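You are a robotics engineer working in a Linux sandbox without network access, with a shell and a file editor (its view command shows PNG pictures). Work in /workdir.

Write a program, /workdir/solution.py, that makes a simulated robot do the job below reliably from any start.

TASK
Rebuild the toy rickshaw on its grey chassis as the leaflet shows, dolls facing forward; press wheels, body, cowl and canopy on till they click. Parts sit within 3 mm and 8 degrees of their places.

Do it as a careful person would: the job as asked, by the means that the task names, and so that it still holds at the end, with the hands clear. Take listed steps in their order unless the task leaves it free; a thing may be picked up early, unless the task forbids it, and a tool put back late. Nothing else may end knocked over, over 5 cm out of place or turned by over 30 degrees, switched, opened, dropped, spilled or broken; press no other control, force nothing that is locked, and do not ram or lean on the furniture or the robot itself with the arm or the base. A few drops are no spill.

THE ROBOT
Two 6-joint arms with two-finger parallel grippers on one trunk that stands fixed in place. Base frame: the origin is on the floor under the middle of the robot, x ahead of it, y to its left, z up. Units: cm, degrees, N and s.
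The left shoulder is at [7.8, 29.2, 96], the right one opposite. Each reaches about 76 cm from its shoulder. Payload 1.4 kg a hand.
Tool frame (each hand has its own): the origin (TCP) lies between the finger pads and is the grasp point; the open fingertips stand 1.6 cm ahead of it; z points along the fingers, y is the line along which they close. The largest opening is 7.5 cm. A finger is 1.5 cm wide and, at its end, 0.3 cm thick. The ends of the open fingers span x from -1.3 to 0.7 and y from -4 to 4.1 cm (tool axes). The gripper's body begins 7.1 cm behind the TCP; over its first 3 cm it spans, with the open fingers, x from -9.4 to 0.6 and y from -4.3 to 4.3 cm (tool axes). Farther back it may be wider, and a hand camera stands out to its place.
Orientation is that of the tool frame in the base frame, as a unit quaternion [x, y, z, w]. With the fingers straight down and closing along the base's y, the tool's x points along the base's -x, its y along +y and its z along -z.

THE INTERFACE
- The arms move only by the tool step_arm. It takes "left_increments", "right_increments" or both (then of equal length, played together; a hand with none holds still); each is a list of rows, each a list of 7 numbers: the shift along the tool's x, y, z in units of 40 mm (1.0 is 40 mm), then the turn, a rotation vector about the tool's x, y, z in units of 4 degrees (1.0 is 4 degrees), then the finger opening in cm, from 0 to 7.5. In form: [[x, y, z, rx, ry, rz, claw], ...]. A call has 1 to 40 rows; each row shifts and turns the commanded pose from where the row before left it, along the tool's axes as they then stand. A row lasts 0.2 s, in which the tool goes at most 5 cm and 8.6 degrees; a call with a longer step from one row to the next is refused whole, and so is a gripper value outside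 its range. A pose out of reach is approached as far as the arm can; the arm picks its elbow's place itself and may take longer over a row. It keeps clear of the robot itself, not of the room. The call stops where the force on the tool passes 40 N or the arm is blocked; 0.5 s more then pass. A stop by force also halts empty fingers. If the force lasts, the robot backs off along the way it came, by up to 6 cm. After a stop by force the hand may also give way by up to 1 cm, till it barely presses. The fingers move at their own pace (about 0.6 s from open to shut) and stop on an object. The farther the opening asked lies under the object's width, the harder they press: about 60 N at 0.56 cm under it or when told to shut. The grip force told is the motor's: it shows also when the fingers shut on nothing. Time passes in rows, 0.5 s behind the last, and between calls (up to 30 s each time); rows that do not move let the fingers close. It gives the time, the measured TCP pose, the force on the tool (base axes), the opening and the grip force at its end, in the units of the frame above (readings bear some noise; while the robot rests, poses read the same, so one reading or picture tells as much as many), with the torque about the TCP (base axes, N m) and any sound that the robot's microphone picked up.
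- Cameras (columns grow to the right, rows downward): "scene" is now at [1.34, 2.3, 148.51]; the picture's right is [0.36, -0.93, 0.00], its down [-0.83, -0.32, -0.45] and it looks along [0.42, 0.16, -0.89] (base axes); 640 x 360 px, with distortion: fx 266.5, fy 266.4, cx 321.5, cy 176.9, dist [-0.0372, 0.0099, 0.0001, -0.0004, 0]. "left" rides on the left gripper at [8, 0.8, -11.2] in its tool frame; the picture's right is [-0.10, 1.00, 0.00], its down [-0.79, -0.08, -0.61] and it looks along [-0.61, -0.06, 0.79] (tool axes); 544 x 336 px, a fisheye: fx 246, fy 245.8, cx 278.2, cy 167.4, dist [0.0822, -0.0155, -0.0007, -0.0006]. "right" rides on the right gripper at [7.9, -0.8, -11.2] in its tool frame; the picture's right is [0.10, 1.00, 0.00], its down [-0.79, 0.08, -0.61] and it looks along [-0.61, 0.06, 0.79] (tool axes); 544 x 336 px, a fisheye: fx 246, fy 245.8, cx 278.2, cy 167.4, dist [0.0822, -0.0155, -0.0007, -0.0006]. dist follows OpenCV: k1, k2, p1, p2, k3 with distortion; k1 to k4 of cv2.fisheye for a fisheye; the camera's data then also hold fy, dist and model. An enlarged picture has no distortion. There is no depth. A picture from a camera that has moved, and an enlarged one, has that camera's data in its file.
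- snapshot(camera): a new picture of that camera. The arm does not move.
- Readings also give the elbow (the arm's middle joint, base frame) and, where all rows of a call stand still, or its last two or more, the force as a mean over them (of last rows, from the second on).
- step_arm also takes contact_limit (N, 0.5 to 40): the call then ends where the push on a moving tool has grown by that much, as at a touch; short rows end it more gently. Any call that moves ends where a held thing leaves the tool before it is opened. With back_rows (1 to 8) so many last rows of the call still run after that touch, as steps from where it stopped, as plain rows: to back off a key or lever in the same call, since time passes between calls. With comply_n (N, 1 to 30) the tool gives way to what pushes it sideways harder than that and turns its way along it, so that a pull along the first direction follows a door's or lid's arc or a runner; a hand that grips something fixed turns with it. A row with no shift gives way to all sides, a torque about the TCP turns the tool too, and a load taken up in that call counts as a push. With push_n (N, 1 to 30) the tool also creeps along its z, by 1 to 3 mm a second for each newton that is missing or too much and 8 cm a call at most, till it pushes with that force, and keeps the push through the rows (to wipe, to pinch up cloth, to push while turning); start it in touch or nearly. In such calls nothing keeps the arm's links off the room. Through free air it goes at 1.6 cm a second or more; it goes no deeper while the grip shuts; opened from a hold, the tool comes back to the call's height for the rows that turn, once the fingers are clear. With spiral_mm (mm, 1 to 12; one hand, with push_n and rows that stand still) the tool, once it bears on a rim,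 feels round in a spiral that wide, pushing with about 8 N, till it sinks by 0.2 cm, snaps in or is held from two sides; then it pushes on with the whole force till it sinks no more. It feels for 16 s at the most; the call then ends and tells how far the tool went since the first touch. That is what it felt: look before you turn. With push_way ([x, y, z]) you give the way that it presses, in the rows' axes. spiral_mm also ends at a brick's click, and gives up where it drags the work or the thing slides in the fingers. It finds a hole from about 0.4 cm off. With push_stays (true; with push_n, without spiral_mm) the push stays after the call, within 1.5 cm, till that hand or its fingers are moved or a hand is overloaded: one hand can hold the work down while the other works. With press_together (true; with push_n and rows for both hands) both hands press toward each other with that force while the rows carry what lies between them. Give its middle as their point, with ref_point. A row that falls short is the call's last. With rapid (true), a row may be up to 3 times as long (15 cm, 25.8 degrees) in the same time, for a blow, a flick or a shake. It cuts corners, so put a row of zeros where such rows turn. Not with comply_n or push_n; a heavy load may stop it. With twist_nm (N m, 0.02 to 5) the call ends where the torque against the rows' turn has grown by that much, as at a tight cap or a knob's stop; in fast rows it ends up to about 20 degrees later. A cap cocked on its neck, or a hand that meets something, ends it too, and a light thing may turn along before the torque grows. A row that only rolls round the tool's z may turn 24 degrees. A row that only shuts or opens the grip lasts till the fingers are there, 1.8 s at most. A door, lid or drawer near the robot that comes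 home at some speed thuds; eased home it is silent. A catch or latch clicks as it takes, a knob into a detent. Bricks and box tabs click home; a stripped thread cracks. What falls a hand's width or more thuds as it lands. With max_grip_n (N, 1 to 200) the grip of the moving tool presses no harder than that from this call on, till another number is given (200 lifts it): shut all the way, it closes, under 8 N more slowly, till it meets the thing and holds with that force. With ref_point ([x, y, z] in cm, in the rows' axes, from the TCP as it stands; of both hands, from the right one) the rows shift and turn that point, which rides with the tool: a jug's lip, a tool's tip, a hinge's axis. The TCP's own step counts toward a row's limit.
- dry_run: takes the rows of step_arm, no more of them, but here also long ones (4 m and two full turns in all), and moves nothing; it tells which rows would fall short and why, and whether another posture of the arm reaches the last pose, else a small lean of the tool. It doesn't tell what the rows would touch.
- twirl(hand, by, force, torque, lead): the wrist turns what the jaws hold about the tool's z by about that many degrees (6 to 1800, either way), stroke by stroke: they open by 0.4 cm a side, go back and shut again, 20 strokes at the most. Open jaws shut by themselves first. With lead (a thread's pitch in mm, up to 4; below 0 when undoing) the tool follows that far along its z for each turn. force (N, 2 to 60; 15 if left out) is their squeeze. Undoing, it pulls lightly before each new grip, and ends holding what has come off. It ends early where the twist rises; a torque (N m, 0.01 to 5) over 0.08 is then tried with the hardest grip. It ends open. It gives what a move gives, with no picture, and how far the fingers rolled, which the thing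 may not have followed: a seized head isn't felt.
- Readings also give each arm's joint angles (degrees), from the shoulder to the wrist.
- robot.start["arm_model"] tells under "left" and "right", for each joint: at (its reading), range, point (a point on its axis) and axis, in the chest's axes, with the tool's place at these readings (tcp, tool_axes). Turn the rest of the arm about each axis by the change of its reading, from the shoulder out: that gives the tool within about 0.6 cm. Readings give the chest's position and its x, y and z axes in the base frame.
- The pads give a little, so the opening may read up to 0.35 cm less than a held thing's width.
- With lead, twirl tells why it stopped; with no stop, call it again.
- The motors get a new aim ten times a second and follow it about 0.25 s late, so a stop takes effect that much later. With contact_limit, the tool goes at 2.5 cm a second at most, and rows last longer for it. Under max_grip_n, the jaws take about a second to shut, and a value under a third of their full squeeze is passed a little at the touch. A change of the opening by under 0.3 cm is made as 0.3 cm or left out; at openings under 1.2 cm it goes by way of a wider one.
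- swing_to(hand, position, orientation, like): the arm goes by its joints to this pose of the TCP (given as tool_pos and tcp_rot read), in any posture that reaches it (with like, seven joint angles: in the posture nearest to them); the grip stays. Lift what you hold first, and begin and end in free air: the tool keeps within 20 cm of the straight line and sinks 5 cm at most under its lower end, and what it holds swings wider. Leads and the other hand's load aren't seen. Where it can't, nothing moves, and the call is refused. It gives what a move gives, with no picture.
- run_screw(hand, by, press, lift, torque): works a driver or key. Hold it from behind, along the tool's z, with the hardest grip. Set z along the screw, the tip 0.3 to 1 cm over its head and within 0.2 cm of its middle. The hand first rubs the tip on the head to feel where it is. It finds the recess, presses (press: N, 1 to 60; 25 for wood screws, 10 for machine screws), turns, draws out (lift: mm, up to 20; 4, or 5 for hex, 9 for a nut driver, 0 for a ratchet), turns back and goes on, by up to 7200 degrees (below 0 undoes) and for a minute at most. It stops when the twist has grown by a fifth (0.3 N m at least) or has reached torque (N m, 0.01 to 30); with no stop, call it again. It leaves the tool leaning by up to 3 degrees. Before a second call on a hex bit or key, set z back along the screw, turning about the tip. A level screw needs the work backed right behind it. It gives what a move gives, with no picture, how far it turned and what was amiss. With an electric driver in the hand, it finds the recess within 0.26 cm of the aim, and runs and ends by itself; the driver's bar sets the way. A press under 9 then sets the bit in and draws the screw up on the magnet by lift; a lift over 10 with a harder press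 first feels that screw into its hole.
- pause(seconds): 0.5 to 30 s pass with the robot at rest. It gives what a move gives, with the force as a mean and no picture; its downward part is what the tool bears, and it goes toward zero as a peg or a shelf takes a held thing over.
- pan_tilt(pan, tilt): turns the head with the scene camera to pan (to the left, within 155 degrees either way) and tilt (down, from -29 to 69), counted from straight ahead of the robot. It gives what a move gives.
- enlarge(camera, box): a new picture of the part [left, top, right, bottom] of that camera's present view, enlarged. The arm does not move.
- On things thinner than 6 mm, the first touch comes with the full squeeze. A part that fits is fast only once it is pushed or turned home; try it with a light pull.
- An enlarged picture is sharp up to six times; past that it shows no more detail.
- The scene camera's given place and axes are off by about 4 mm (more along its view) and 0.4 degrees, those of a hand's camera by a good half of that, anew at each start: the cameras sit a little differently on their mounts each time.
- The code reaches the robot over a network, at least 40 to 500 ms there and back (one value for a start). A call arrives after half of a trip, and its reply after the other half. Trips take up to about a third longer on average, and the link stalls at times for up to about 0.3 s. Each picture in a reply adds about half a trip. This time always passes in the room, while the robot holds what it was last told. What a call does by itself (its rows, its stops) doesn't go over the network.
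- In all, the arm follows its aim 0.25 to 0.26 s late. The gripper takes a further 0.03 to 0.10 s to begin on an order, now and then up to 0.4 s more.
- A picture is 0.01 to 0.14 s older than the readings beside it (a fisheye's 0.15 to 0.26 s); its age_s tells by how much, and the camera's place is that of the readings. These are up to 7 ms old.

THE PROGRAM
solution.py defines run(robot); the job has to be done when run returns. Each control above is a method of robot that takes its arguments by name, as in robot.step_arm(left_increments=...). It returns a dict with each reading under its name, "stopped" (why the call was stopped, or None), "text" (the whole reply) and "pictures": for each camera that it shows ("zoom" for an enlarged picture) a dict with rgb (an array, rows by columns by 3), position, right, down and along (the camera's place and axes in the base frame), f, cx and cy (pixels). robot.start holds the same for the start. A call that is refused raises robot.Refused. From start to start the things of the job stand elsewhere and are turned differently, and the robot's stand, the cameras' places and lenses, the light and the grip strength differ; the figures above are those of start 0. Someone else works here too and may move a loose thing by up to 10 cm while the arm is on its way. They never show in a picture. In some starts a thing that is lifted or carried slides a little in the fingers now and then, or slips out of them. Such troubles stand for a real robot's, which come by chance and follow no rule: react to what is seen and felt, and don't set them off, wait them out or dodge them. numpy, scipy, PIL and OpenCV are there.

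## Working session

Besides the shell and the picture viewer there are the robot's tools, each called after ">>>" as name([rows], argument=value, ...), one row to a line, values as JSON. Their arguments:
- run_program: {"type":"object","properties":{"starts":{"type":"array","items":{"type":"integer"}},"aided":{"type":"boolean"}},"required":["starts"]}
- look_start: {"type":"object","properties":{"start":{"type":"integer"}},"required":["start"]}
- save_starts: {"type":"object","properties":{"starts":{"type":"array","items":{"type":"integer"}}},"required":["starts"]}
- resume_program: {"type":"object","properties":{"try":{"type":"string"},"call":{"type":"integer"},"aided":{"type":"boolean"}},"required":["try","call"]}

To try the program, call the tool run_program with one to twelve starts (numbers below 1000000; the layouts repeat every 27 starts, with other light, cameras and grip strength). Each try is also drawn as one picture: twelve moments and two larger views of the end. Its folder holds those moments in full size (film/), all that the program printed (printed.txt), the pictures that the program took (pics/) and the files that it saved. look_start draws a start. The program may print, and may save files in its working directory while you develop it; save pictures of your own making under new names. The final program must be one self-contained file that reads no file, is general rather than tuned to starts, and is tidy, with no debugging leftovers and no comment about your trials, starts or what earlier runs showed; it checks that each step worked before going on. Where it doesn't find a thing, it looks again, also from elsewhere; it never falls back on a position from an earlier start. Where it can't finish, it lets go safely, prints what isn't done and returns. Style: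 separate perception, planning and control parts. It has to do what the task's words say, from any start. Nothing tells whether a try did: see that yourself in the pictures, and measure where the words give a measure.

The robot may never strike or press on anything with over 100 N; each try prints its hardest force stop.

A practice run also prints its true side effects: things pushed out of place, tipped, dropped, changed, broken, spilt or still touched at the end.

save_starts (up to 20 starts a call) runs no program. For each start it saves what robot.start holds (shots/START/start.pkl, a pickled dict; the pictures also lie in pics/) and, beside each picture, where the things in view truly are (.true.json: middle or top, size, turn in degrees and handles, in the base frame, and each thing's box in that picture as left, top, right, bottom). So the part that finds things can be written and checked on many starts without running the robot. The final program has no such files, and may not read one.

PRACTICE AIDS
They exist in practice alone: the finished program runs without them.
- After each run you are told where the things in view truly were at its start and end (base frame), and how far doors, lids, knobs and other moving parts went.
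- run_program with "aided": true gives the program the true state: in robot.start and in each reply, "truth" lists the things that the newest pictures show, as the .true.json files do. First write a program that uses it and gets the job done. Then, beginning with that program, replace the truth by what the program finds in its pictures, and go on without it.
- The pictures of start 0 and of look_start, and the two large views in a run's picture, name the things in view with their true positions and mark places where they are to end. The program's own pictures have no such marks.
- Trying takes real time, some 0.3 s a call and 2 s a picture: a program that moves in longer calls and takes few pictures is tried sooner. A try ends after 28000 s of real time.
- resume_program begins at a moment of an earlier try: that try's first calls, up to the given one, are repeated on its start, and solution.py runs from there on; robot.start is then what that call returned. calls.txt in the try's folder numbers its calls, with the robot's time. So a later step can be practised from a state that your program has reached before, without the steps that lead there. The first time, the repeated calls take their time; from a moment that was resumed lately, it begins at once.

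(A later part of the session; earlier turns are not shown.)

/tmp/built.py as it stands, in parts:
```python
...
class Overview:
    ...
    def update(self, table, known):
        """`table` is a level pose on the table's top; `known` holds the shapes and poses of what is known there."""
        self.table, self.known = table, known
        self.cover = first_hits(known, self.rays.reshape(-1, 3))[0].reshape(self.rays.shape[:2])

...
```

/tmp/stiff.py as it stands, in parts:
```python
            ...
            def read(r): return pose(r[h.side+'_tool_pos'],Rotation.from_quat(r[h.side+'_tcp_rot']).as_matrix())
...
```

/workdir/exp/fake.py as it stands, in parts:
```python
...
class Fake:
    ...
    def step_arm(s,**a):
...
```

View /tmp/a.png

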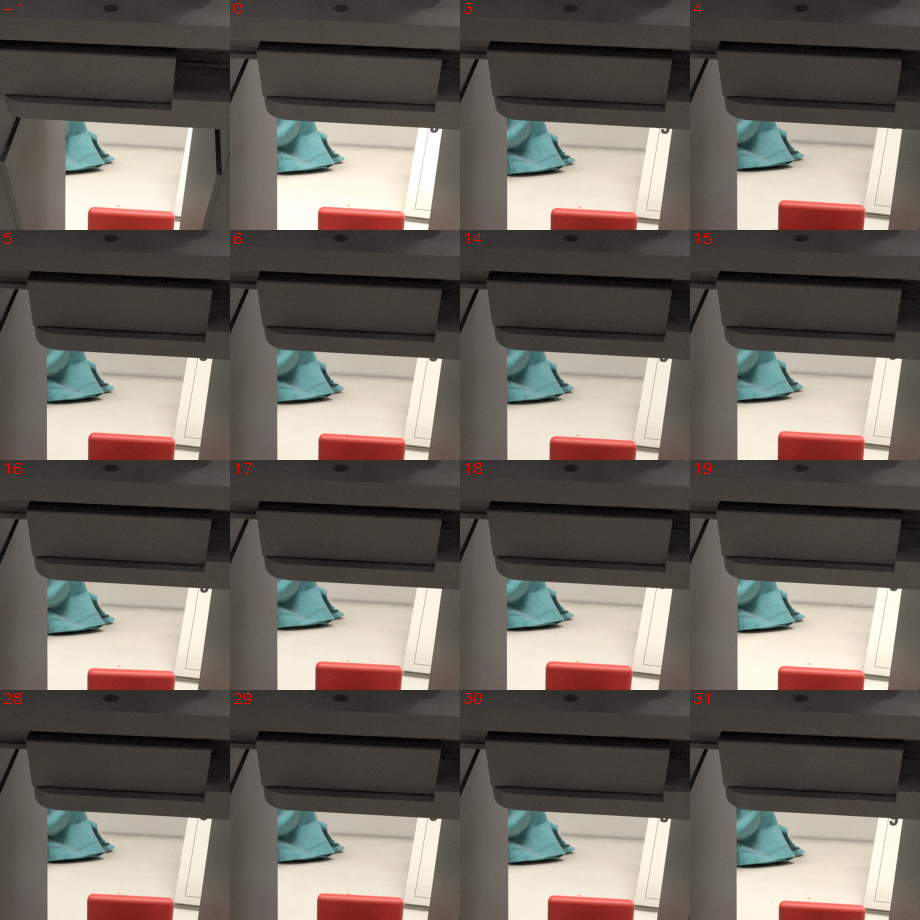

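```bash
cd /workdir && cat > /tmp/cyc.py <<'EOF'
import numpy as np
from scipy.spatial.transform import Rotation as Ro
MODE='@MODE@'; SEED=@SEED@
def run(robot):
    rnd=np.random.default_rng(SEED); S=dict(robot.start); R=Ro.from_quat(S['right_tcp_rot']).as_matrix(); home=np.array(S['right_tool_pos'])
    def step(d=(0,0,0),w=0,n=1,**k):
        r=robot.step_arm(right_increments=[[*(R.T@np.array(d)/4/n),0,0,0,w]]*n,**k); S.update(r); return r
    def state():
        T={t['name']:t for t in (lambda x:x['things'] if isinstance(x,dict) else x)(robot.enlarge(camera='right',box=[218,100,338,220])['truth'])}
        h,c=T.get('handlebar'),T.get('front cowl')
        if not h: return None
        return np.round(np.array(h['centre'])-c['centre'],1),round((h['yaw']-c['yaw']+90)%180-90),h['tilt'],np.array(c['centre']),np.array(h['centre'])
    last=first=state(); print(last); d=np.zeros(3)
    for i in range(14):
        F=np.array(S['right_contact_force']); p=np.array(S['right_tool_pos'])-home; w0=S['right_width']
        step(w=4.38)
        s=state()
        if s is None: return
        step(-d,4.38); step(w=0); s2=state()
        d=np.r_[rnd.normal(0,.09,2),rnd.normal(0,.05)]; step(d+[0,0,-.4]); F2=np.array(S['right_contact_force']); step([0,0,.4]); s3=state()
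        print(i,'F',F,p.round(2),w0,'rel',s[1:3],s[4],'grip',s2[1:3],s2[4],'push',F2[2],s3[1:3],s3[4])
EOF
sed 's/@MODE@/plain/; s/@SEED@/2/' /tmp/cyc.py > solution.py
```

```text
(no output)
```

>>> resume_program(try="048_start69", call=614, aided=true)

```text
start 69: the program ran to its end; ended at 899 s after 113 calls; force stops 0; side effects: auto bar is still touched; picture: runs/053_start69/film.png
truly, at the start (base frame, cm): rickshaw chassis middle [49.6, 18.3, 75.0], turned -14.0 degrees; rear bench middle [60.6, 44.4, 76.4], turned -81.0 degrees; passenger doll middle [61.8, 36.5, 76.4], turned -81.0 degrees; driver seat middle [47.6, -3.0, 76.0], turned -92.0 degrees; driver doll middle [60.6, -10.5, 76.4], turned 57.0 degrees; handlebar middle [44.9, -20.7, 75.7], turned -61.0 degrees; toy suitcase middle [50.4, -21.5, 75.2], turned -119.0 degrees; rickshaw wheel middle [49.0, 54.2, 74.9], turned -81.0 degrees; rickshaw wheel middle [50.1, 47.3, 74.9], turned -81.0 degrees; rickshaw wheel middle [51.1, 40.4, 74.9], turned -81.0 degrees; rickshaw wheel middle [52.2, 33.5, 74.9], turned -81.0 degrees; rear body middle [59.2, 53.9, 76.0], turned -81.0 degrees; front cowl middle [57.7, -4.6, 75.7], turned -92.0 degrees; rickshaw canopy middle [57.1, -20.4, 77.6], turned 88.0 degrees; cream parts tray middle [56.3, 44.7, 74.7], turned -81.0 degrees; white parts tray middle [52.5, -14.3, 74.8], turned -92.0 degrees
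truly, at the end (base frame, cm): rickshaw chassis middle [44.7, 10.5, 76.0], turned -179.0 degrees; rear bench middle [50.4, 10.6, 79.1], turned -179.0 degrees; passenger doll middle [61.8, 36.5, 76.4], turned -81.0 degrees; driver seat middle [43.6, 10.5, 77.8], turned -179.0 degrees; driver doll middle [60.6, -10.5, 76.4], turned 57.0 degrees; handlebar middle [41.3, 10.4, 79.5], turned 3.0 degrees; toy suitcase middle [50.4, -21.5, 75.2], turned -119.0 degrees; rickshaw wheel middle [37.7, 11.3, 75.7], turned 1.0 degrees; rickshaw wheel middle [37.7, 9.4, 75.7], turned 1.0 degrees; rickshaw wheel middle [49.4, 13.6, 75.7], turned 1.0 degrees; rickshaw wheel middle [49.5, 7.5, 75.7], turned 1.0 degrees; rear body middle [48.9, 10.6, 77.8], turned -179.0 degrees; front cowl middle [39.2, 10.4, 77.6], turned -180.0 degrees; rickshaw canopy middle [57.1, -20.4, 77.6], turned 88.0 degrees; white parts tray middle [52.5, -14.3, 74.8], turned -92.0 degrees; cream parts tray middle [56.3, 44.7, 74.7], turned -81.0 degrees
(array([2.1, 0.1, 1.9]), 0, 1, array([39.2, 10.2, 77.6]), array([41.3, 10.3, 79.5]))
0 F [-0.7 -1.4  0.7] [0. 0. 0.] 3.29 rel (0, 0) [41.2 10.3 79.4] grip (0, 0) [41.2 10.4 79.4] push 8.0 (1, 0) [41.2 10.4 79.4]
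1 F [-0.8 -0.4 -0.3] [ 0.08 -0.08 -0.03] 3.27 rel (1, 0) [41.2 10.4 79.4] grip (1, 0) [41.2 10.4 79.4] push 4.5 (1, 1) [41.2 10.4 79.4]
2 F [1.  0.  2.3] [-0.05  0.07 -0.04] 3.27 rel (0, 0) [41.2 10.4 79.4] grip (0, 2) [41.2 10.5 79.4] push 3.5 (0, 2) [41.2 10.5 79.4]
3 F [-0.9 -1.   1.2] [-0.03  0.09  0.05] 3.27 rel (0, 0) [41.2 10.5 79.4] grip (0, 0) [41.2 10.5 79.4] push 7.5 (0, 0) [41.2 10.5 79.4]
4 F [-1.2 -0.3 -0.2] [-0.05  0.1  -0.06] 3.29 rel (0, 0) [41.2 10.5 79.4] grip (1, 4) [41.2 10.5 79.4] push 4.8 (1, 4) [41.2 10.5 79.4]
5 F [-0.1  0.7  0.1] [-0.08 -0.06 -0.17] 3.29 rel (1, 0) [41.3 10.6 79.4] grip (2, 3) [41.3 10.5 79.6] push 2.3 (2, 3) [41.3 10.5 79.5]
6 F [ 0.2 -0.9  0.1] [-0.03  0.03 -0.08] 3.29 rel (2, 0) [41.2 10.5 79.4] grip (1, 1) [41.2 10.5 79.4] push 5.9 (1, 1) [41.2 10.4 79.4]
7 F [ 1.6  2.4 -0.1] [-0.01 -0.09 -0.1 ] 3.29 rel (1, 0) [41.2 10.4 79.4] grip (2, 4) [41.2 10.5 79.4] push 5.1 (2, 4) [41.2 10.5 79.4]
8 F [0.3 0.  0.7] [ 0.16  0.07 -0.03] 3.29 rel (5, 0) [41.3 10.4 79.4] grip (5, 0) [41.2 10.4 79.4] push 3.2 (5, 0) [41.2 10.4 79.4]
9 F [ 0.3 -0.7 -0.1] [-0.07 -0.03 -0.11] 3.29 rel (5, 0) [41.2 10.4 79.4] grip (5, 0) [41.2 10.4 79.4] push 6.0 (4, 0) [41.2 10.3 79.4]
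10 F [-0.9  0.4  0. ] [-0.1  -0.14 -0.16] 3.29 rel (4, 0) [41.2 10.3 79.4] grip (4, 1) [41.2 10.4 79.4] push 7.6 (4, 1) [41.2 10.5 79.5]
11 F [-1.1 -2.   0.3] [ 0.09 -0.02  0.04] 3.29 rel (4, 0) [41.2 10.5 79.4] grip (3, 1) [41.3 10.5 79.4] push 7.5 (3, 1) [41.3 10.5 79.4]
12 F [-0.8 -1.2 -0.5] [ 0.05 -0.03 -0.1 ] 3.29 rel (3, 0) [41.3 10.4 79.4] grip (3, 0) [41.3 10.4 79.4] push 3.2 (3, 0) [41.3 10.4 79.5]
13 F [-1.4 -1.3  0.6] [-0.09  0.03 -0.04] 3.29 rel (2, 0) [41.3 10.4 79.4] grip (2, 0) [41.3 10.5 79.4] push 5.9 (3, 0) [41.3 10.4 79.5]
```

```bash
cd /workdir && cat > /tmp/cyc.py <<'EOF'
import numpy as np
from scipy.spatial.transform import Rotation as Ro
MODE='@MODE@'; SEED=@SEED@
def run(robot):
    rnd=np.random.default_rng(SEED); S=dict(robot.start); R=Ro.from_quat(S['right_tcp_rot']).as_matrix(); home=np.array(S['right_tool_pos'])
    def step(*ds,w=0,**k):
        r=robot.step_arm(right_increments=[[*(R.T@np.array(d)/4),0,0,0,w] for d in ds or [(0,0,0)]],**k); S.update(r); return r
    def state():
        T={t['name']:t for t in (lambda x:x['things'] if isinstance(x,dict) else x)(robot.enlarge(camera='right',box=[218,100,338,220])['truth'])}
        h,c=T.get('handlebar'),T.get('front cowl')
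        if not h: return None
        return np.round(np.array(h['centre'])-c['centre'],1),round((h['yaw']-c['yaw']+90)%180-90),h['tilt'],np.array(c['centre']),np.array(h['centre'])
    last=first=state(); d=np.zeros(3); out=[]; follow=0
    for i in range(120):
        F=np.array(S['right_contact_force']); p=np.array(S['right_tool_pos'])-home; w0=S['right_width']; g=S['right_gripper_force']
        if MODE=='plain': step(w=4.38)
        if MODE=='soft':
            step(w=w0+.1); step(w=S['right_width']+.3); step(w=4.38)
        if MODE=='low':
            step(w=0,max_grip_n=4); g=S['right_gripper_force']; step(w=4.38,max_grip_n=200)
        s=state()
        if s is None or abs(s[0][2]-last[0][2])>.25 or s[2]>10 or abs(s[1])>12:
            print(' '.join(out)); print('STOP',i,'F',F,'p',p.round(2),w0,g,s); return
        out.append(f'{s[1]}'); last=s
        new=.7*follow+.3*(s[4][0]-41.22); step(-d+[new-follow,0,0],(0,0,0),w=4.38); follow=new; step(w=0)
        d=np.r_[rnd.normal(0,.1,2),rnd.normal(0,.05)]; step(d+[0,0,-.4],(0,0,0),(0,0,0),[0,0,.4])
    print(' '.join(out)); print('none',p.round(2),g)
EOF
sed 's/@MODE@/plain/; s/@SEED@/3/' /tmp/cyc.py > solution.py
```

```text
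(no output)
```

>>> resume_program(try="048_start69", call=614, aided=true)

```text
start 69: the program ran to its end; ended at 859 s after 38 calls; force stops 0; side effects: none; picture: runs/054_start69/film.png
truly, at the start (base frame, cm): rickshaw chassis middle [49.6, 18.3, 75.0], turned -14.0 degrees; rear bench middle [60.6, 44.4, 76.4], turned -81.0 degrees; passenger doll middle [61.8, 36.5, 76.4], turned -81.0 degrees; driver seat middle [47.6, -3.0, 76.0], turned -92.0 degrees; driver doll middle [60.6, -10.5, 76.4], turned 57.0 degrees; handlebar middle [44.9, -20.7, 75.7], turned -61.0 degrees; toy suitcase middle [50.4, -21.5, 75.2], turned -119.0 degrees; rickshaw wheel middle [49.0, 54.2, 74.9], turned -81.0 degrees; rickshaw wheel middle [50.1, 47.3, 74.9], turned -81.0 degrees; rickshaw wheel middle [51.1, 40.4, 74.9], turned -81.0 degrees; rickshaw wheel middle [52.2, 33.5, 74.9], turned -81.0 degrees; rear body middle [59.2, 53.9, 76.0], turned -81.0 degrees; front cowl middle [57.7, -4.6, 75.7], turned -92.0 degrees; rickshaw canopy middle [57.1, -20.4, 77.6], turned 88.0 degrees; cream parts tray middle [56.3, 44.7, 74.7], turned -81.0 degrees; white parts tray middle [52.5, -14.3, 74.8], turned -92.0 degrees
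truly, at the end (base frame, cm): rickshaw chassis middle [44.9, 10.5, 76.0], turned -178.0 degrees; rear bench middle [50.5, 10.7, 79.1], turned -178.0 degrees; passenger doll middle [61.8, 36.5, 76.4], turned -81.0 degrees; driver seat middle [43.8, 10.5, 77.8], turned -178.0 degrees; driver doll middle [60.6, -10.5, 76.4], turned 57.0 degrees; handlebar middle [41.3, 10.5, 79.5], turned -13.0 degrees; toy suitcase middle [50.4, -21.5, 75.2], turned -119.0 degrees; rickshaw wheel middle [37.8, 11.2, 75.7], turned 2.0 degrees; rickshaw wheel middle [37.9, 9.2, 75.7], turned 2.0 degrees; rickshaw wheel middle [49.5, 13.7, 75.7], turned 2.0 degrees; rickshaw wheel middle [49.8, 7.6, 75.7], turned 2.0 degrees; rear body middle [49.1, 10.6, 77.8], turned -178.0 degrees; front cowl middle [39.4, 10.3, 77.6], turned -178.0 degrees; rickshaw canopy middle [57.1, -20.4, 77.6], turned 88.0 degrees; white parts tray middle [52.5, -14.3, 74.8], turned -92.0 degrees; cream parts tray middle [56.3, 44.7, 74.7], turned -81.0 degrees
0 1 1 1 1 1 1
STOP 7 F [-1.6 -1.5 -0.1] p [ 0.2   0.02 -0.05] 3.27 56.0 (array([1.9, 0.2, 1.9]), -15, 17, array([39.4, 10.3, 77.6]), array([41.3, 10.5, 79.5]))
```

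```bash
cd /workdir && sed 's/@MODE@/low/; s/@SEED@/3/' /tmp/cyc.py > solution.py
```

```text
(no output)
```

>>> resume_program(try="048_start69", call=614, aided=true)

```text
start 69: the program ran to its end; ended at 921 s after 100 calls; force stops 0; side effects: none; picture: runs/055_start69/film.png
truly, at the start (base frame, cm): rickshaw chassis middle [49.6, 18.3, 75.0], turned -14.0 degrees; rear bench middle [60.6, 44.4, 76.4], turned -81.0 degrees; passenger doll middle [61.8, 36.5, 76.4], turned -81.0 degrees; driver seat middle [47.6, -3.0, 76.0], turned -92.0 degrees; driver doll middle [60.6, -10.5, 76.4], turned 57.0 degrees; handlebar middle [44.9, -20.7, 75.7], turned -61.0 degrees; toy suitcase middle [50.4, -21.5, 75.2], turned -119.0 degrees; rickshaw wheel middle [49.0, 54.2, 74.9], turned -81.0 degrees; rickshaw wheel middle [50.1, 47.3, 74.9], turned -81.0 degrees; rickshaw wheel middle [51.1, 40.4, 74.9], turned -81.0 degrees; rickshaw wheel middle [52.2, 33.5, 74.9], turned -81.0 degrees; rear body middle [59.2, 53.9, 76.0], turned -81.0 degrees; front cowl middle [57.7, -4.6, 75.7], turned -92.0 degrees; rickshaw canopy middle [57.1, -20.4, 77.6], turned 88.0 degrees; cream parts tray middle [56.3, 44.7, 74.7], turned -81.0 degrees; white parts tray middle [52.5, -14.3, 74.8], turned -92.0 degrees
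truly, at the end (base frame, cm): rickshaw chassis middle [44.6, 10.7, 76.0], turned -179.0 degrees; rear bench middle [50.3, 10.7, 79.1], turned -179.0 degrees; passenger doll middle [61.8, 36.5, 76.4], turned -81.0 degrees; driver seat middle [43.6, 10.6, 77.8], turned -179.0 degrees; driver doll middle [60.6, -10.5, 76.4], turned 57.0 degrees; handlebar middle [41.3, 10.5, 79.5], turned -15.0 degrees; toy suitcase middle [50.4, -21.5, 75.2], turned -119.0 degrees; rickshaw wheel middle [37.6, 11.6, 75.7], turned 1.0 degrees; rickshaw wheel middle [37.6, 9.6, 75.7], turned 1.0 degrees; rickshaw wheel middle [49.3, 13.8, 75.7], turned 1.0 degrees; rickshaw wheel middle [49.4, 7.6, 75.7], turned 1.0 degrees; rear body middle [48.8, 10.7, 77.8], turned -179.0 degrees; front cowl middle [39.1, 10.6, 77.6], turned -180.0 degrees; rickshaw canopy middle [57.1, -20.4, 77.6], turned 88.0 degrees; white parts tray middle [52.5, -14.3, 74.8], turned -92.0 degrees; cream parts tray middle [56.3, 44.7, 74.7], turned -81.0 degrees
0 1 1 1 1 1 1 1 1 0 0 -1 0 0 -1 -1
STOP 16 F [-1.4 -0.3 -0.5] p [ 0.09  0.05 -0.05] 3.29 6.4 (array([2. , 0. , 1.9]), -15, 3, array([39.2, 10.5, 77.6]), array([41.2, 10.5, 79.5]))
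```

```bash
cd /workdir && python - <<'EOF'
s=open('/tmp/cyc.py').read()
s=s.replace("        if MODE=='plain'","        pre=state()\n        if MODE=='plain'")
s=s.replace("w0,g,s); return","w0,g,'pre',pre,'post',s); return")
s=s.replace("out.append(f'{s[1]}')","out.append(f'{pre[1]}/{pre[2]}>{s[1]}')")
open('/tmp/cyc.py','w').write(s)
EOF
sed 's/@MODE@/soft/; s/@SEED@/3/' /tmp/cyc.py > solution.py
```

```text
(no output)
```

>>> resume_program(try="048_start69", call=614, aided=true)

```text
start 69: the program ran to its end; ended at 829 s after 6 calls; force stops 0; side effects: none; picture: runs/056_start69/film.png
truly, at the start (base frame, cm): rickshaw chassis middle [49.6, 18.3, 75.0], turned -14.0 degrees; rear bench middle [60.6, 44.4, 76.4], turned -81.0 degrees; passenger doll middle [61.8, 36.5, 76.4], turned -81.0 degrees; driver seat middle [47.6, -3.0, 76.0], turned -92.0 degrees; driver doll middle [60.6, -10.5, 76.4], turned 57.0 degrees; handlebar middle [44.9, -20.7, 75.7], turned -61.0 degrees; toy suitcase middle [50.4, -21.5, 75.2], turned -119.0 degrees; rickshaw wheel middle [49.0, 54.2, 74.9], turned -81.0 degrees; rickshaw wheel middle [50.1, 47.3, 74.9], turned -81.0 degrees; rickshaw wheel middle [51.1, 40.4, 74.9], turned -81.0 degrees; rickshaw wheel middle [52.2, 33.5, 74.9], turned -81.0 degrees; rear body middle [59.2, 53.9, 76.0], turned -81.0 degrees; front cowl middle [57.7, -4.6, 75.7], turned -92.0 degrees; rickshaw canopy middle [57.1, -20.4, 77.6], turned 88.0 degrees; cream parts tray middle [56.3, 44.7, 74.7], turned -81.0 degrees; white parts tray middle [52.5, -14.3, 74.8], turned -92.0 degrees
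truly, at the end (base frame, cm): rickshaw chassis middle [44.6, 10.5, 76.0], turned -179.0 degrees; rear bench middle [50.3, 10.6, 79.1], turned -180.0 degrees; passenger doll middle [61.8, 36.5, 76.4], turned -81.0 degrees; driver seat middle [43.5, 10.5, 77.8], turned -179.0 degrees; driver doll middle [60.6, -10.5, 76.4], turned 57.0 degrees; handlebar middle [47.2, 11.4, 79.1], turned -89.0 degrees; toy suitcase middle [50.4, -21.5, 75.2], turned -119.0 degrees; rickshaw wheel middle [37.5, 11.3, 75.7], turned 1.0 degrees; rickshaw wheel middle [37.6, 9.4, 75.7], turned 1.0 degrees; rickshaw wheel middle [49.3, 13.7, 75.7], turned 1.0 degrees; rickshaw wheel middle [49.4, 7.5, 75.7], turned 1.0 degrees; rear body middle [48.8, 10.6, 77.8], turned -179.0 degrees; front cowl middle [39.1, 10.4, 77.6], turned -179.0 degrees; rickshaw canopy middle [57.1, -20.4, 77.6], turned 88.0 degrees; white parts tray middle [52.5, -14.3, 74.8], turned -92.0 degrees; cream parts tray middle [56.3, 44.7, 74.7], turned -81.0 degrees

STOP 0 F [-0.7 -1.4  0.7] p [0. 0. 0.] 3.29 55.8 pre (array([2.1, 0.1, 1.9]), 0, 1, array([39.2, 10.2, 77.6]), array([41.3, 10.3, 79.5])) post (array([8.1, 1. , 1.5]), -90, 150, array([39.1, 10.4, 77.6]), array([47.2, 11.4, 79.1]))
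```

```bash
cd /workdir && cat > /tmp/cyc.py <<'EOF'
import numpy as np
from scipy.spatial.transform import Rotation as Ro
UP=@UP@; SEED=@SEED@; SD=@SD@
def run(robot):
    rnd=np.random.default_rng(SEED); S=dict(robot.start); R=Ro.from_quat(S['right_tcp_rot']).as_matrix(); home=np.array(S['right_tool_pos'])
    def step(*ds,w=0,**k):
        r=robot.step_arm(right_increments=[[*(R.T@np.array(d)/4),0,0,0,w] for d in ds or [(0,0,0)]],**k); S.update(r); return r
    def state():
        T={t['name']:t for t in (lambda x:x['things'] if isinstance(x,dict) else x)(robot.enlarge(camera='right',box=[218,100,338,220])['truth'])}
        h,c=T.get('handlebar'),T.get('front cowl')
        if not h: return None
        return np.round(np.array(h['centre'])-c['centre'],1),round((h['yaw']-c['yaw']+90)%180-90),h['tilt'],np.array(c['centre']),np.array(h['centre'])
    last=first=state(); d=np.zeros(3); out=[]; follow=0
    for i in range(120):
        step(d+[0,0,-.45],(0,0,0),(0,0,0),[0,0,.45+UP],(0,0,0))
        F=np.array(S['right_contact_force']); p=np.array(S['right_tool_pos'])-home; pre=state()
        step(w=4.38)
        s=state()
        if s is None or abs(s[0][2]-last[0][2])>.25 or s[2]>10 or abs(s[1])>12:
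            print(' '.join(out)); print('STOP',i,'F',F,'p',p.round(2),'pre',pre,'post',s); return
        out.append(f'{s[1]}'+(f'({F[2]:.0f})' if i<12 else '')); last=s
        new=.7*follow+.3*(s[4][0]-41.22); step(-d+[new-follow,0,-UP],(0,0,0),w=4.38); follow=new; step(w=0)
        d=np.r_[rnd.normal(0,SD,2),0]
    print(' '.join(out)); print('none',p.round(2))
EOF
sed 's/@UP@/-.25/; s/@SEED@/3/; s/@SD@/.07/' /tmp/cyc.py > solution.py
```

```text
(no output)
```

>>> resume_program(try="048_start69", call=614, aided=true)

```text
start 69: the program ran to its end; ended at 911 s after 101 calls; force stops 0; side effects: none; picture: runs/057_start69/film.png
truly, at the start (base frame, cm): rickshaw chassis middle [49.6, 18.3, 75.0], turned -14.0 degrees; rear bench middle [60.6, 44.4, 76.4], turned -81.0 degrees; passenger doll middle [61.8, 36.5, 76.4], turned -81.0 degrees; driver seat middle [47.6, -3.0, 76.0], turned -92.0 degrees; driver doll middle [60.6, -10.5, 76.4], turned 57.0 degrees; handlebar middle [44.9, -20.7, 75.7], turned -61.0 degrees; toy suitcase middle [50.4, -21.5, 75.2], turned -119.0 degrees; rickshaw wheel middle [49.0, 54.2, 74.9], turned -81.0 degrees; rickshaw wheel middle [50.1, 47.3, 74.9], turned -81.0 degrees; rickshaw wheel middle [51.1, 40.4, 74.9], turned -81.0 degrees; rickshaw wheel middle [52.2, 33.5, 74.9], turned -81.0 degrees; rear body middle [59.2, 53.9, 76.0], turned -81.0 degrees; front cowl middle [57.7, -4.6, 75.7], turned -92.0 degrees; rickshaw canopy middle [57.1, -20.4, 77.6], turned 88.0 degrees; cream parts tray middle [56.3, 44.7, 74.7], turned -81.0 degrees; white parts tray middle [52.5, -14.3, 74.8], turned -92.0 degrees
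truly, at the end (base frame, cm): rickshaw chassis middle [44.8, 10.6, 76.0], turned 179.0 degrees; rear bench middle [50.5, 10.4, 79.1], turned 179.0 degrees; passenger doll middle [61.8, 36.5, 76.4], turned -81.0 degrees; driver seat middle [43.8, 10.6, 77.8], turned 179.0 degrees; driver doll middle [60.6, -10.5, 76.4], turned 57.0 degrees; handlebar middle [47.4, 11.9, 78.1], turned 10.0 degrees; toy suitcase middle [50.4, -21.5, 75.2], turned -119.0 degrees; rickshaw wheel middle [37.8, 11.7, 75.7], turned -1.0 degrees; rickshaw wheel middle [37.7, 9.7, 75.7], turned -1.0 degrees; rickshaw wheel middle [49.6, 13.5, 75.7], turned -1.0 degrees; rickshaw wheel middle [49.5, 7.4, 75.7], turned -1.0 degrees; rear body middle [49.0, 10.5, 77.8], turned 179.0 degrees; front cowl middle [39.3, 10.7, 77.6], turned 178.0 degrees; rickshaw canopy middle [57.1, -20.4, 77.6], turned 88.0 degrees; white parts tray middle [52.5, -14.3, 74.8], turned -92.0 degrees; cream parts tray middle [56.3, 44.7, 74.7], turned -81.0 degrees
0(3) 1(3) 1(1) 0(4) 0(2) 0(-0) 0(3) 0(2) 1(3) 0(4) 0(3) 0(4) 1 1 2 2
STOP 16 F [ 0.4 -0.2  1.6] p [ 0.3  -0.01 -0.18] pre (array([ 2. , -0.1,  1.8]), 2, 4, array([39.4, 10.6, 77.6]), array([41.4, 10.5, 79.4])) post (array([8.1, 1.2, 0.5]), 12, 90, array([39.3, 10.7, 77.6]), array([47.4, 11.9, 78.1]))
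```

```bash
cd /workdir && ls runs | tail -60 | tr '\n' ' '; grep -n "handlebar" runs/047_start67/log.txt | cut -c1-220 | sed -n 1,200p | tail -22
```

```text
037_start1 037_start2 037_start3 037_start4 037_start6 038_start3 039_start3 040_start3 041_start3 042_start10 042_start11 042_start5 042_start7 042_start8 042_start9 043_start7 044_start27 044_start28 044_start29 044_start30 044_start31 044_start33 045_start12 045_start13 045_start14 045_start15 045_start16 045_start57 046_start54 046_start55 046_start56 046_start57 046_start58 046_start59 046_start60 046_start61 046_start62 046_start63 046_start64 046_start65 047_start59 047_start61 047_start64 047_start65 047_start66 047_start67 048_start68 048_start69 048_start70 048_start81 048_start82 049_start69 050_start69 051_start69 052_start69 053_start69 054_start69 055_start69 056_start69 057_start69 1039:    see 1023 r handlebar  ag 0.81 ext 10 sur 1.3 [-0.03 -0.04  0.04 -0.02 -0.52 -0.53]
1040:    see 1023 l handlebar  ag 0.88 ext 5 sur 0.8 [ 0.02 -0.01  0.03 -0.21  0.13  0.21]
1041:    verify 1023 handlebar True 0.88/5 0.81/10 0.87/5 0.79/10
1077:    see 1065 r handlebar  ag 0.91 ext 4 sur 0.1 [-0.   -0.    0.    0.02  0.01 -0.03]
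1110:    see 1091 l handlebar  ag 0.90 ext 10 sur 0.6 [-0.   -0.01  0.02 -0.1  -0.17 -0.53]
1111:    see 1091 r handlebar  ag 0.99 ext 4 sur 0.4 [ 0.01  0.01  0.    0.02  0.01 -0.  ]
1112:    verify 1091 handlebar True 0.90/10 0.99/4 0.90/10 0.99/4
1133:    see 1110 r handlebar  ag 0.93 ext 4 sur 0.3 [ 0.    0.   -0.   -0.08 -0.01  0.2 ]
1169:    verify 1134 handlebar None 0.00/0 0.00/0
1172:    see 1137 l handlebar  ag 0.86 ext 11 sur 0.4 [-0.01 -0.01  0.01  0.25 -0.05  1.27]
1173:    verify 1137 handlebar True 0.86/11 0.86/11
1200:    see 1172 l handlebar  ag 0.87 ext 5 sur 0.5 [ 0.   -0.01 -0.    0.12 -0.06 -0.54]
1229:    see 1201 l handlebar  ag 0.92 ext 5 sur 0.5 [ 0.    0.    0.02 -0.07  0.05  0.27]
1230:    see 1201 r handlebar hidden ag 0.00 ext 0 sur 0.0 [ 0. -0.  0. -0. -0. -0.]
1231:    verify 1201 handlebar True 0.92/5 0.00/0 0.92/5 0.00/0
1261:    see 1226 l handlebar  ag 0.90 ext 5 sur 1.1 [ 0.04 -0.04  0.01  0.07  0.19  0.38]
1262:    see 1226 r handlebar hidden ag 0.00 ext 0 sur 0.0 [-0.  0.  0. -0.  0.  0.]
1263:    verify 1226 handlebar True 0.90/5 0.00/0 0.90/5 0.00/0
1282:    see 1240 l handlebar  ag 0.78 ext 7 sur 0.4 [ 0.   -0.01 -0.    0.02 -0.02 -0.08]
1309:    verify 1261 handlebar None 0.00/0 0.00/0
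1312:    see 1263 l handlebar  ag 0.77 ext 5 sur 0.5 [-0.    0.01 -0.03 -0.12  0.3   0.48]
1313:    verify 1263 handlebar True 0.77/5 0.81/5
```

```bash
cd /workdir && grep -v " see \| verify " runs/047_start67/log.txt | grep -n -A12 "mount.*handlebar" | cut -c1-200 | head -24; echo; for r in runs/04[2-7]_start*; do [ -f $r/log.txt ] && echo -n "$(basename $r) " && grep -v " see \| verify " $r/log.txt | grep -E "(take|pass|hand_over).*handlebar" | tail -1 | cut -c1-150; done 2>/dev/null | grep handlebar
```

```text
645:CHECKPOINT mount_the_handlebar call 985 clock 1059.0 cpu 161
646-  take 985 handlebar right w 3.4 at [-0.02  0.    0.59] z [-0.16  0.   -0.99] x [ 0.99  0.   -0.16] 
647-    grip 995 right 0 -> 3.3 54.4 [ 0.3 -0.4  0.6]
648-    make_way 997 left
649-    get_free 997 left
650-    view 1000 left True [28.92 31.61 85.99]
651-    push 1011 handlebar off [-0.02 -0.01  1.11 -0.15 -0.03 -0.21]
652-       1012 [-0.07 -0.03  0.99 -0.04 -0.03 -0.33] F [ 0.71 -0.11  1.19]
653-       1013 [ 0.01 -0.09  0.76  0.22  0.21  0.11] F [-0.07  1.   -0.01]
654-       1014 [-0.01 -0.11  0.49  0.34  0.09  0.14] F [1.53 0.87 0.88]
655-       1015 [-0.02 -0.14  0.29  0.11 -0.15  0.25] F [ 0.5  -0.11  0.39]
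656-       1016 [-0.09 -0.12  0.09 -0.01  0.2   0.14] F [-1.48 -1.14  3.63]
657-       1017 [-0.1  -0.09  0.03 -0.01  0.08  0.14] F [-0.95 -0.55  4.72]

042_start10   take 737 handlebar right w 3.4 at [-0.12  0.    0.6 ] z [ 0.  0. -1.] x [-1.  0.  0.] 
042_start11   take 485 handlebar right w 3.4 at [0.16 0.   0.61] z [ 0.31  0.   -0.95] x [-0.95  0.   -0.31] 
042_start5   take 582 handlebar right w 3.4 at [0.07 0.   1.27] z [ 0.89  0.   -0.45] x [-0.45  0.   -0.89] 
042_start7   take 586 handlebar right w 3.4 at [0.07 0.   1.04] z [ 0.16  0.   -0.99] x [0.99 0.   0.16] 
042_start8   take 556 handlebar right w 3.4 at [0.16 0.   0.61] z [ 0.31  0.   -0.95] x [-0.95  0.   -0.31] 
042_start9   take 620 handlebar right w 3.4 at [0.12 0.   0.6 ] z [ 0.  0. -1.] x [1. 0. 0.] 
043_start7 044_start27   hand_over 541 handlebar right w 3.4 at [-0.15  0.    1.05] z [-0.31  0.   -0.95] x [ 0.95  0.   -0.31] [43.02 14.16 92.34]
044_start28   take 504 handlebar right w 3.4 at [0.07 0.   1.27] z [ 0.89  0.   -0.45] x [-0.45  0.   -0.89] 
044_start29   take 1216 handlebar left w 3.4 at [0.12 0.   0.6 ] z [ 0.  0. -1.] x [1. 0. 0.] 
044_start30 044_start31   take 536 handlebar right w 3.4 at [-0.16  0.    0.61] z [-0.31  0.   -0.95] x [ 0.95  0.   -0.31] 
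044_start33   hand_over 576 handlebar left w 0.98 at [ 0.   -0.35  0.45] z [ 0.   -0.31 -0.95] x [ 0.    0.95 -0.31] [41.25  9.62 88.2 ]
045_start12   take 515 handlebar right w 0.98 at [ 0.   -0.35  0.45] z [ 0.   -0.31 -0.95] x [ 0.    0.95 -0.31] 
045_start13   take 593 handlebar right w 3.4 at [0.12 0.   0.6 ] z [ 0.  0. -1.] x [1. 0. 0.] 
045_start14   take 605 handlebar right w 3.4 at [0.2 0.  1.2] z [-0.71  0.   -0.71] x [-0.71  0.    0.71] 
045_start15   take 578 handlebar right w 3.4 at [-0.3   0.    0.64] z [-0.45  0.   -0.89] x [ 0.89  0.   -0.45] 
045_start16   take 548 handlebar right w 0.62 at [0.  0.1 1.2] z [ 0.  0. -1.] x [0. 1. 0.] 
045_start57   take 632 handlebar right w 3.4 at [0.33 0.   1.17] z [ 0.71  0.   -0.71] x [-0.71  0.   -0.71] 
046_start54   hand_over 546 handlebar left w 0.98 at [ 0.   -0.35  0.45] z [ 0.   -0.31 -0.95] x [ 0.    0.95 -0.31] [39.56  8.31 94.11]
046_start55   hand_over 697 handlebar right w 3.4 at [-0.21  0.    1.08] z [-0.45  0.   -0.89] x [ 0.89  0.   -0.45] [54.49 -9.07 88.22]
046_start56   hand_over 636 handlebar right w 0.98 at [ 0.   -0.4   0.69] z [ 0.   -0.81 -0.59] x [ 0.    0.59 -0.81] [46.43 21.72 93.17]
046_start57   take 739 handlebar right w 3.4 at [0.33 0.   1.17] z [ 0.71  0.   -0.71] x [-0.71  0.   -0.71] 
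046_start58   take 533 handlebar right w 3.4 at [-0.3   0.    0.64] z [-0.45  0.   -0.89] x [ 0.89  0.   -0.45] 
046_start59 046_start60   hand_over 514 handlebar left w 3.4 at [0.07 0.   1.04] z [ 0.16  0.   -0.99] x [0.99 0.   0.16] [42.82 10.71 94.39]
046_start61 046_start62   take 579 handlebar right w 3.4 at [0.21 0.   1.08] z [ 0.45  0.   -0.89] x [-0.89  0.   -0.45] 
046_start63   take 493 handlebar right w 3.4 at [0.12 0.   0.6 ] z [ 0.  0. -1.] x [1. 0. 0.] 
046_start64 046_start65 047_start59   take 603 handlebar right w 3.4 at [-0.07  0.    1.27] z [-0.89  0.   -0.45] x [ 0.45  0.   -0.89] 
047_start61   take 605 handlebar right w 3.4 at [-0.07  0.    1.04] z [-0.16  0.   -0.99] x [ 0.99  0.   -0.16] 
047_start64   take 679 handlebar right w 3.4 at [-0.12  0.    0.6 ] z [ 0.  0. -1.] x [-1.  0.  0.] 
047_start65   take 533 handlebar right w 3.4 at [0.16 0.   0.61] z [ 0.31  0.   -0.95] x [-0.95  0.   -0.31] 
047_start66   take 587 handlebar right w 0.98 at [ 0.   -0.35  0.45] z [ 0.   -0.31 -0.95] x [ 0.    0.95 -0.31] 
047_start67   take 985 handlebar right w 3.4 at [-0.02  0.    0.59] z [-0.16  0.   -0.99] x [ 0.99  0.   -0.16] 
```

```bash
cd /workdir && cat > /tmp/cyc.py <<'EOF'
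import numpy as np
from scipy.spatial.transform import Rotation as Ro
UP=@UP@; SEED=@SEED@; SD=@SD@; G=@G@; STAGES=@STAGES@
def run(robot):
    rnd=np.random.default_rng(SEED); S=dict(robot.start); R=Ro.from_quat(S['right_tcp_rot']).as_matrix(); home=np.array(S['right_tool_pos'])
    def step(*ds,w=0,**k):
        r=robot.step_arm(right_increments=[[*(R.T@np.array(d)/4),0,0,0,w] for d in ds or [(0,0,0)]],**k); S.update(r); return r
    def state():
        T={t['name']:t for t in (lambda x:x['things'] if isinstance(x,dict) else x)(robot.enlarge(camera='right',box=[218,100,338,220])['truth'])}
        h,c=T.get('handlebar'),T.get('front cowl')
        if not h: return None
        return np.round(np.array(h['centre'])-c['centre'],1),round((h['yaw']-c['yaw']+90)%180-90),h['tilt'],np.array(c['centre']),np.array(h['centre'])
    last=first=state(); d=np.zeros(3); out=[]; follow=0
    for i in range(120):
        step(d+[0,0,-.45],(0,0,0),(0,0,0),[0,0,.45+UP],(0,0,0))
        F=np.array(S['right_contact_force']); p=np.array(S['right_tool_pos'])-home; pre=state(); log=[(S['right_width'],S['right_gripper_force'])]
        for w in STAGES: step(w=w); log.append((S['right_width'],S['right_gripper_force']))
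        if i<2: print(log)
        step(w=4.38)
        s=state()
        if s is None or abs(s[0][2]-last[0][2])>.25 or s[2]>10 or abs(s[1])>12:
            print(' '.join(out)); print('STOP',i,'F',F,'p',p.round(2),'pre',pre,'post',s); return
        out.append(f'{s[1]}'); last=s
        new=.7*follow+.3*(s[4][0]-41.22); step(-d+[new-follow,0,-UP],(0,0,0),w=4.38); follow=new; step(w=0,max_grip_n=G)
        d=np.r_[rnd.normal(0,SD,2),0]
    print(' '.join(out)); print('none',p.round(2))
EOF
sed 's/@UP@/0/; s/@SEED@/3/; s/@SD@/.08/; s/@G@/8/; s/@STAGES@/[]/' /tmp/cyc.py > solution.py
```

```text
(no output)
```

>>> resume_program(try="048_start69", call=614, aided=true)

```text
start 69: the program ran to its end; ended at 839 s after 17 calls; force stops 0; side effects: none; picture: runs/058_start69/film.png
truly, at the start (base frame, cm): rickshaw chassis middle [49.6, 18.3, 75.0], turned -14.0 degrees; rear bench middle [60.6, 44.4, 76.4], turned -81.0 degrees; passenger doll middle [61.8, 36.5, 76.4], turned -81.0 degrees; driver seat middle [47.6, -3.0, 76.0], turned -92.0 degrees; driver doll middle [60.6, -10.5, 76.4], turned 57.0 degrees; handlebar middle [44.9, -20.7, 75.7], turned -61.0 degrees; toy suitcase middle [50.4, -21.5, 75.2], turned -119.0 degrees; rickshaw wheel middle [49.0, 54.2, 74.9], turned -81.0 degrees; rickshaw wheel middle [50.1, 47.3, 74.9], turned -81.0 degrees; rickshaw wheel middle [51.1, 40.4, 74.9], turned -81.0 degrees; rickshaw wheel middle [52.2, 33.5, 74.9], turned -81.0 degrees; rear body middle [59.2, 53.9, 76.0], turned -81.0 degrees; front cowl middle [57.7, -4.6, 75.7], turned -92.0 degrees; rickshaw canopy middle [57.1, -20.4, 77.6], turned 88.0 degrees; cream parts tray middle [56.3, 44.7, 74.7], turned -81.0 degrees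; white parts tray middle [52.5, -14.3, 74.8], turned -92.0 degrees
truly, at the end (base frame, cm): rickshaw chassis middle [44.6, 10.4, 76.0], turned -178.0 degrees; rear bench middle [50.3, 10.6, 79.1], turned -178.0 degrees; passenger doll middle [61.8, 36.5, 76.4], turned -81.0 degrees; driver seat middle [43.6, 10.4, 77.8], turned -178.0 degrees; driver doll middle [60.6, -10.5, 76.4], turned 57.0 degrees; handlebar middle [40.2, -3.9, 75.1], turned 40.0 degrees; toy suitcase middle [50.4, -21.5, 75.2], turned -119.0 degrees; rickshaw wheel middle [37.5, 11.1, 75.7], turned 2.0 degrees; rickshaw wheel middle [37.6, 9.2, 75.7], turned 2.0 degrees; rickshaw wheel middle [49.3, 13.6, 75.7], turned 2.0 degrees; rickshaw wheel middle [49.5, 7.5, 75.7], turned 2.0 degrees; rear body middle [48.8, 10.5, 77.8], turned -178.0 degrees; front cowl middle [39.1, 10.2, 77.6], turned -179.0 degrees; rickshaw canopy middle [57.1, -20.4, 77.6], turned 88.0 degrees; white parts tray middle [52.5, -14.3, 74.8], turned -92.0 degrees; cream parts tray middle [56.3, 44.7, 74.7], turned -81.0 degrees
[(3.29, 56.5)]
[(3.38, 7.0)]
0 1
STOP 2 F [-0.8 -1.2  0.1] p [ 0.08 -0.08  0.01] pre (array([2. , 0. , 1.9]), 1, 0, array([39.2, 10.3, 77.6]), array([41.2, 10.3, 79.5])) post (array([ -0.7, -12.8,  -1.7]), 66, 101, array([39.1, 10.2, 77.6]), array([38.4, -2.6, 75.9]))
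```

```bash
cd /workdir && sed -i 's/abs(s\[1\])>12/abs(s[1])>25/; s/new=.7\*follow+.3\*(s\[4\]\[0\]-41.22)/new=.6*follow+.3*(s[4][0]-41.25)/' /tmp/cyc.py && sed 's/@UP@/-.3/; s/@SEED@/4/; s/@SD@/.07/; s/@G@/200/; s/@STAGES@/[]/' /tmp/cyc.py > solution.py
```

```text
(no output)
```

>>> resume_program(try="048_start69", call=614, aided=true)

```text
start 69: the program ran to its end; ended at 915 s after 101 calls; force stops 0; side effects: none; picture: runs/059_start69/film.png
truly, at the start (base frame, cm): rickshaw chassis middle [49.6, 18.3, 75.0], turned -14.0 degrees; rear bench middle [60.6, 44.4, 76.4], turned -81.0 degrees; passenger doll middle [61.8, 36.5, 76.4], turned -81.0 degrees; driver seat middle [47.6, -3.0, 76.0], turned -92.0 degrees; driver doll middle [60.6, -10.5, 76.4], turned 57.0 degrees; handlebar middle [44.9, -20.7, 75.7], turned -61.0 degrees; toy suitcase middle [50.4, -21.5, 75.2], turned -119.0 degrees; rickshaw wheel middle [49.0, 54.2, 74.9], turned -81.0 degrees; rickshaw wheel middle [50.1, 47.3, 74.9], turned -81.0 degrees; rickshaw wheel middle [51.1, 40.4, 74.9], turned -81.0 degrees; rickshaw wheel middle [52.2, 33.5, 74.9], turned -81.0 degrees; rear body middle [59.2, 53.9, 76.0], turned -81.0 degrees; front cowl middle [57.7, -4.6, 75.7], turned -92.0 degrees; rickshaw canopy middle [57.1, -20.4, 77.6], turned 88.0 degrees; cream parts tray middle [56.3, 44.7, 74.7], turned -81.0 degrees; white parts tray middle [52.5, -14.3, 74.8], turned -92.0 degrees
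truly, at the end (base frame, cm): rickshaw chassis middle [44.9, 10.6, 76.0], turned -179.0 degrees; rear bench middle [50.6, 10.6, 79.1], turned -179.0 degrees; passenger doll middle [61.8, 36.5, 76.4], turned -81.0 degrees; driver seat middle [43.9, 10.5, 77.8], turned -179.0 degrees; driver doll middle [60.6, -10.5, 76.4], turned 57.0 degrees; handlebar middle [41.5, 10.5, 79.4], turned 68.0 degrees; toy suitcase middle [50.4, -21.5, 75.2], turned -119.0 degrees; rickshaw wheel middle [37.9, 11.5, 75.7], turned 1.0 degrees; rickshaw wheel middle [37.9, 9.5, 75.7], turned 1.0 degrees; rickshaw wheel middle [49.6, 13.7, 75.7], turned 1.0 degrees; rickshaw wheel middle [49.7, 7.6, 75.7], turned 1.0 degrees; rear body middle [49.1, 10.6, 77.8], turned -179.0 degrees; front cowl middle [39.4, 10.5, 77.6], turned -180.0 degrees; rickshaw canopy middle [57.1, -20.4, 77.6], turned 88.0 degrees; white parts tray middle [52.5, -14.3, 74.8], turned -92.0 degrees; cream parts tray middle [56.3, 44.7, 74.7], turned -81.0 degrees
[(3.29, 56.5)]
[(3.29, 56.3)]
0 0 1 1 3 3 2 2 2 2 2 2 1 2 3 3
STOP 16 F [-0.6 -0.3  3.2] p [ 0.09 -0.03 -0.2 ] pre (array([2.1, 0. , 1.8]), 1, 4, array([39.4, 10.5, 77.6]), array([41.5, 10.5, 79.4])) post (array([2.1, 0. , 1.8]), 68, 0, array([39.4, 10.5, 77.6]), array([41.5, 10.5, 79.4]))
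```

```bash
cd /workdir && python - <<'EOF'
s=open('/tmp/cyc.py').read()
a=s.index("        new=.6*follow"); b=s.index("    print(' '.join(out)); print('none'")
s=s[:a]+"""        step([0,0,-UP],(0,0,0),w=4.38); step(w=0,max_grip_n=G)
        new=np.r_[rnd.normal(0,SD,2),0]; d=new-follow; follow=new
"""+s[b:]
s=s.replace("out.append(f'{s[1]}')","out.append(f'{pre[2]}>{s[1]}')").replace("        if i<2: print(log)\n","")
open('/tmp/cyc.py','w').write(s)
EOF
sed 's/@UP@/-.3/; s/@SEED@/5/; s/@SD@/.07/; s/@G@/200/; s/@STAGES@/[]/' /tmp/cyc.py > solution.py
```

```text
(no output)
```

>>> resume_program(try="048_start69", call=614, aided=true)

```text
start 69: the program ran to its end; ended at 874 s after 59 calls; force stops 0; side effects: none; picture: runs/060_start69/film.png
truly, at the start (base frame, cm): rickshaw chassis middle [49.6, 18.3, 75.0], turned -14.0 degrees; rear bench middle [60.6, 44.4, 76.4], turned -81.0 degrees; passenger doll middle [61.8, 36.5, 76.4], turned -81.0 degrees; driver seat middle [47.6, -3.0, 76.0], turned -92.0 degrees; driver doll middle [60.6, -10.5, 76.4], turned 57.0 degrees; handlebar middle [44.9, -20.7, 75.7], turned -61.0 degrees; toy suitcase middle [50.4, -21.5, 75.2], turned -119.0 degrees; rickshaw wheel middle [49.0, 54.2, 74.9], turned -81.0 degrees; rickshaw wheel middle [50.1, 47.3, 74.9], turned -81.0 degrees; rickshaw wheel middle [51.1, 40.4, 74.9], turned -81.0 degrees; rickshaw wheel middle [52.2, 33.5, 74.9], turned -81.0 degrees; rear body middle [59.2, 53.9, 76.0], turned -81.0 degrees; front cowl middle [57.7, -4.6, 75.7], turned -92.0 degrees; rickshaw canopy middle [57.1, -20.4, 77.6], turned 88.0 degrees; cream parts tray middle [56.3, 44.7, 74.7], turned -81.0 degrees; white parts tray middle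 [52.5, -14.3, 74.8], turned -92.0 degrees
truly, at the end (base frame, cm): rickshaw chassis middle [44.7, 10.4, 76.0], turned -179.0 degrees; rear bench middle [50.4, 10.6, 79.1], turned -179.0 degrees; passenger doll middle [61.8, 36.5, 76.4], turned -81.0 degrees; driver seat middle [43.6, 10.5, 77.8], turned -179.0 degrees; driver doll middle [60.6, -10.5, 76.4], turned 57.0 degrees; handlebar middle [47.6, 10.2, 78.5], turned -178.0 degrees; toy suitcase middle [50.4, -21.5, 75.2], turned -119.0 degrees; rickshaw wheel middle [37.6, 11.3, 75.7], turned 1.0 degrees; rickshaw wheel middle [37.7, 9.4, 75.7], turned 1.0 degrees; rickshaw wheel middle [49.4, 13.6, 75.7], turned 1.0 degrees; rickshaw wheel middle [49.5, 7.4, 75.7], turned 1.0 degrees; rear body middle [48.9, 10.5, 77.8], turned -179.0 degrees; front cowl middle [39.2, 10.4, 77.6], turned -180.0 degrees; rickshaw canopy middle [57.1, -20.4, 77.6], turned 88.0 degrees; white parts tray middle [52.5, -14.3, 74.8], turned -92.0 degrees; cream parts tray middle [56.3, 44.7, 74.7], turned -81.0 degrees
1>0 0>0 3>10 0>10 0>10 2>11 0>12 5>4 0>4
STOP 9 F [ 0.7 -0.3  3.9] p [ 0.   -0.11 -0.13] pre (array([ 2.1, -0.1,  1.8]), 2, 4, array([39.2, 10.5, 77.6]), array([41.3, 10.4, 79.4])) post (array([ 8.4, -0.2,  0.9]), 2, 180, array([39.2, 10.4, 77.6]), array([47.6, 10.2, 78.5]))
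```

```bash
cd /workdir && python - <<'EOF'
s=open('/tmp/cyc.py').read()
s=s.replace("step(d+[0,0,-.45],(0,0,0),(0,0,0),[0,0,.45+UP],(0,0,0))","step([0,0,UP+.2],(0,0,0),d,(0,0,0),[0,0,-.2],(0,0,0))")
open('/tmp/cyc2.py','w').write(s)
EOF
sed 's/@UP@/.55/; s/@SEED@/5/; s/@SD@/.06/; s/@G@/200/; s/@STAGES@/[]/' /tmp/cyc2.py > solution.py
```

```text
(no output)
```

>>> resume_program(try="048_start69", call=614, aided=true)

```text
start 69: the program ran to its end; ended at 845 s after 23 calls; force stops 0; side effects: auto bar on the floor; picture: runs/061_start69/film.png
truly, at the start (base frame, cm): rickshaw chassis middle [49.6, 18.3, 75.0], turned -14.0 degrees; rear bench middle [60.6, 44.4, 76.4], turned -81.0 degrees; passenger doll middle [61.8, 36.5, 76.4], turned -81.0 degrees; driver seat middle [47.6, -3.0, 76.0], turned -92.0 degrees; driver doll middle [60.6, -10.5, 76.4], turned 57.0 degrees; handlebar middle [44.9, -20.7, 75.7], turned -61.0 degrees; toy suitcase middle [50.4, -21.5, 75.2], turned -119.0 degrees; rickshaw wheel middle [49.0, 54.2, 74.9], turned -81.0 degrees; rickshaw wheel middle [50.1, 47.3, 74.9], turned -81.0 degrees; rickshaw wheel middle [51.1, 40.4, 74.9], turned -81.0 degrees; rickshaw wheel middle [52.2, 33.5, 74.9], turned -81.0 degrees; rear body middle [59.2, 53.9, 76.0], turned -81.0 degrees; front cowl middle [57.7, -4.6, 75.7], turned -92.0 degrees; rickshaw canopy middle [57.1, -20.4, 77.6], turned 88.0 degrees; cream parts tray middle [56.3, 44.7, 74.7], turned -81.0 degrees; white parts tray middle [52.5, -14.3, 74.8], turned -92.0 degrees
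truly, at the end (base frame, cm): rickshaw chassis middle [44.4, 10.4, 76.0], turned -179.0 degrees; rear bench middle [50.1, 10.4, 79.1], turned -179.0 degrees; passenger doll middle [61.8, 36.5, 76.4], turned -81.0 degrees; driver seat middle [43.3, 10.4, 77.8], turned -179.0 degrees; driver doll middle [60.6, -10.5, 76.4], turned 57.0 degrees; handlebar middle [28.7, 20.2, 76.4], turned -44.0 degrees; toy suitcase middle [50.4, -21.5, 75.2], turned -119.0 degrees; rickshaw wheel middle [37.3, 11.2, 75.7], turned 1.0 degrees; rickshaw wheel middle [37.4, 9.3, 75.7], turned 1.0 degrees; rickshaw wheel middle [49.1, 13.5, 75.7], turned 1.0 degrees; rickshaw wheel middle [49.2, 7.4, 75.7], turned 1.0 degrees; rear body middle [48.6, 10.5, 77.8], turned -179.0 degrees; front cowl middle [38.9, 10.3, 77.6], turned -179.0 degrees; rickshaw canopy middle [57.1, -20.4, 77.6], turned 88.0 degrees; white parts tray middle [52.5, -14.3, 74.8], turned -92.0 degrees; cream parts tray middle [56.3, 44.7, 74.7], turned -81.0 degrees
1>-4 2>-5 0>-13
STOP 3 F [ 1.9  1.3 -0.3] p [ 0.01 -0.1   0.4 ] pre (array([2.1, 0.1, 2.1]), -14, 4, array([39. , 10.2, 77.6]), array([41.1, 10.3, 79.7])) post (array([-4.4,  5.7,  2.5]), -20, 96, array([38.9, 10.3, 77.6]), array([34.5, 16. , 80.1]))
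```

```bash
cd /workdir && sed -i 's/step(w=0,max_grip_n=G)/step(w=0,max_grip_n=G); step(w=0,max_grip_n=200)/' /tmp/cyc.py && sed 's/@UP@/-.3/; s/@SEED@/6/; s/@SD@/.05/; s/@G@/3/; s/@STAGES@/[]/' /tmp/cyc.py > solution.py
```

```text
(no output)
```

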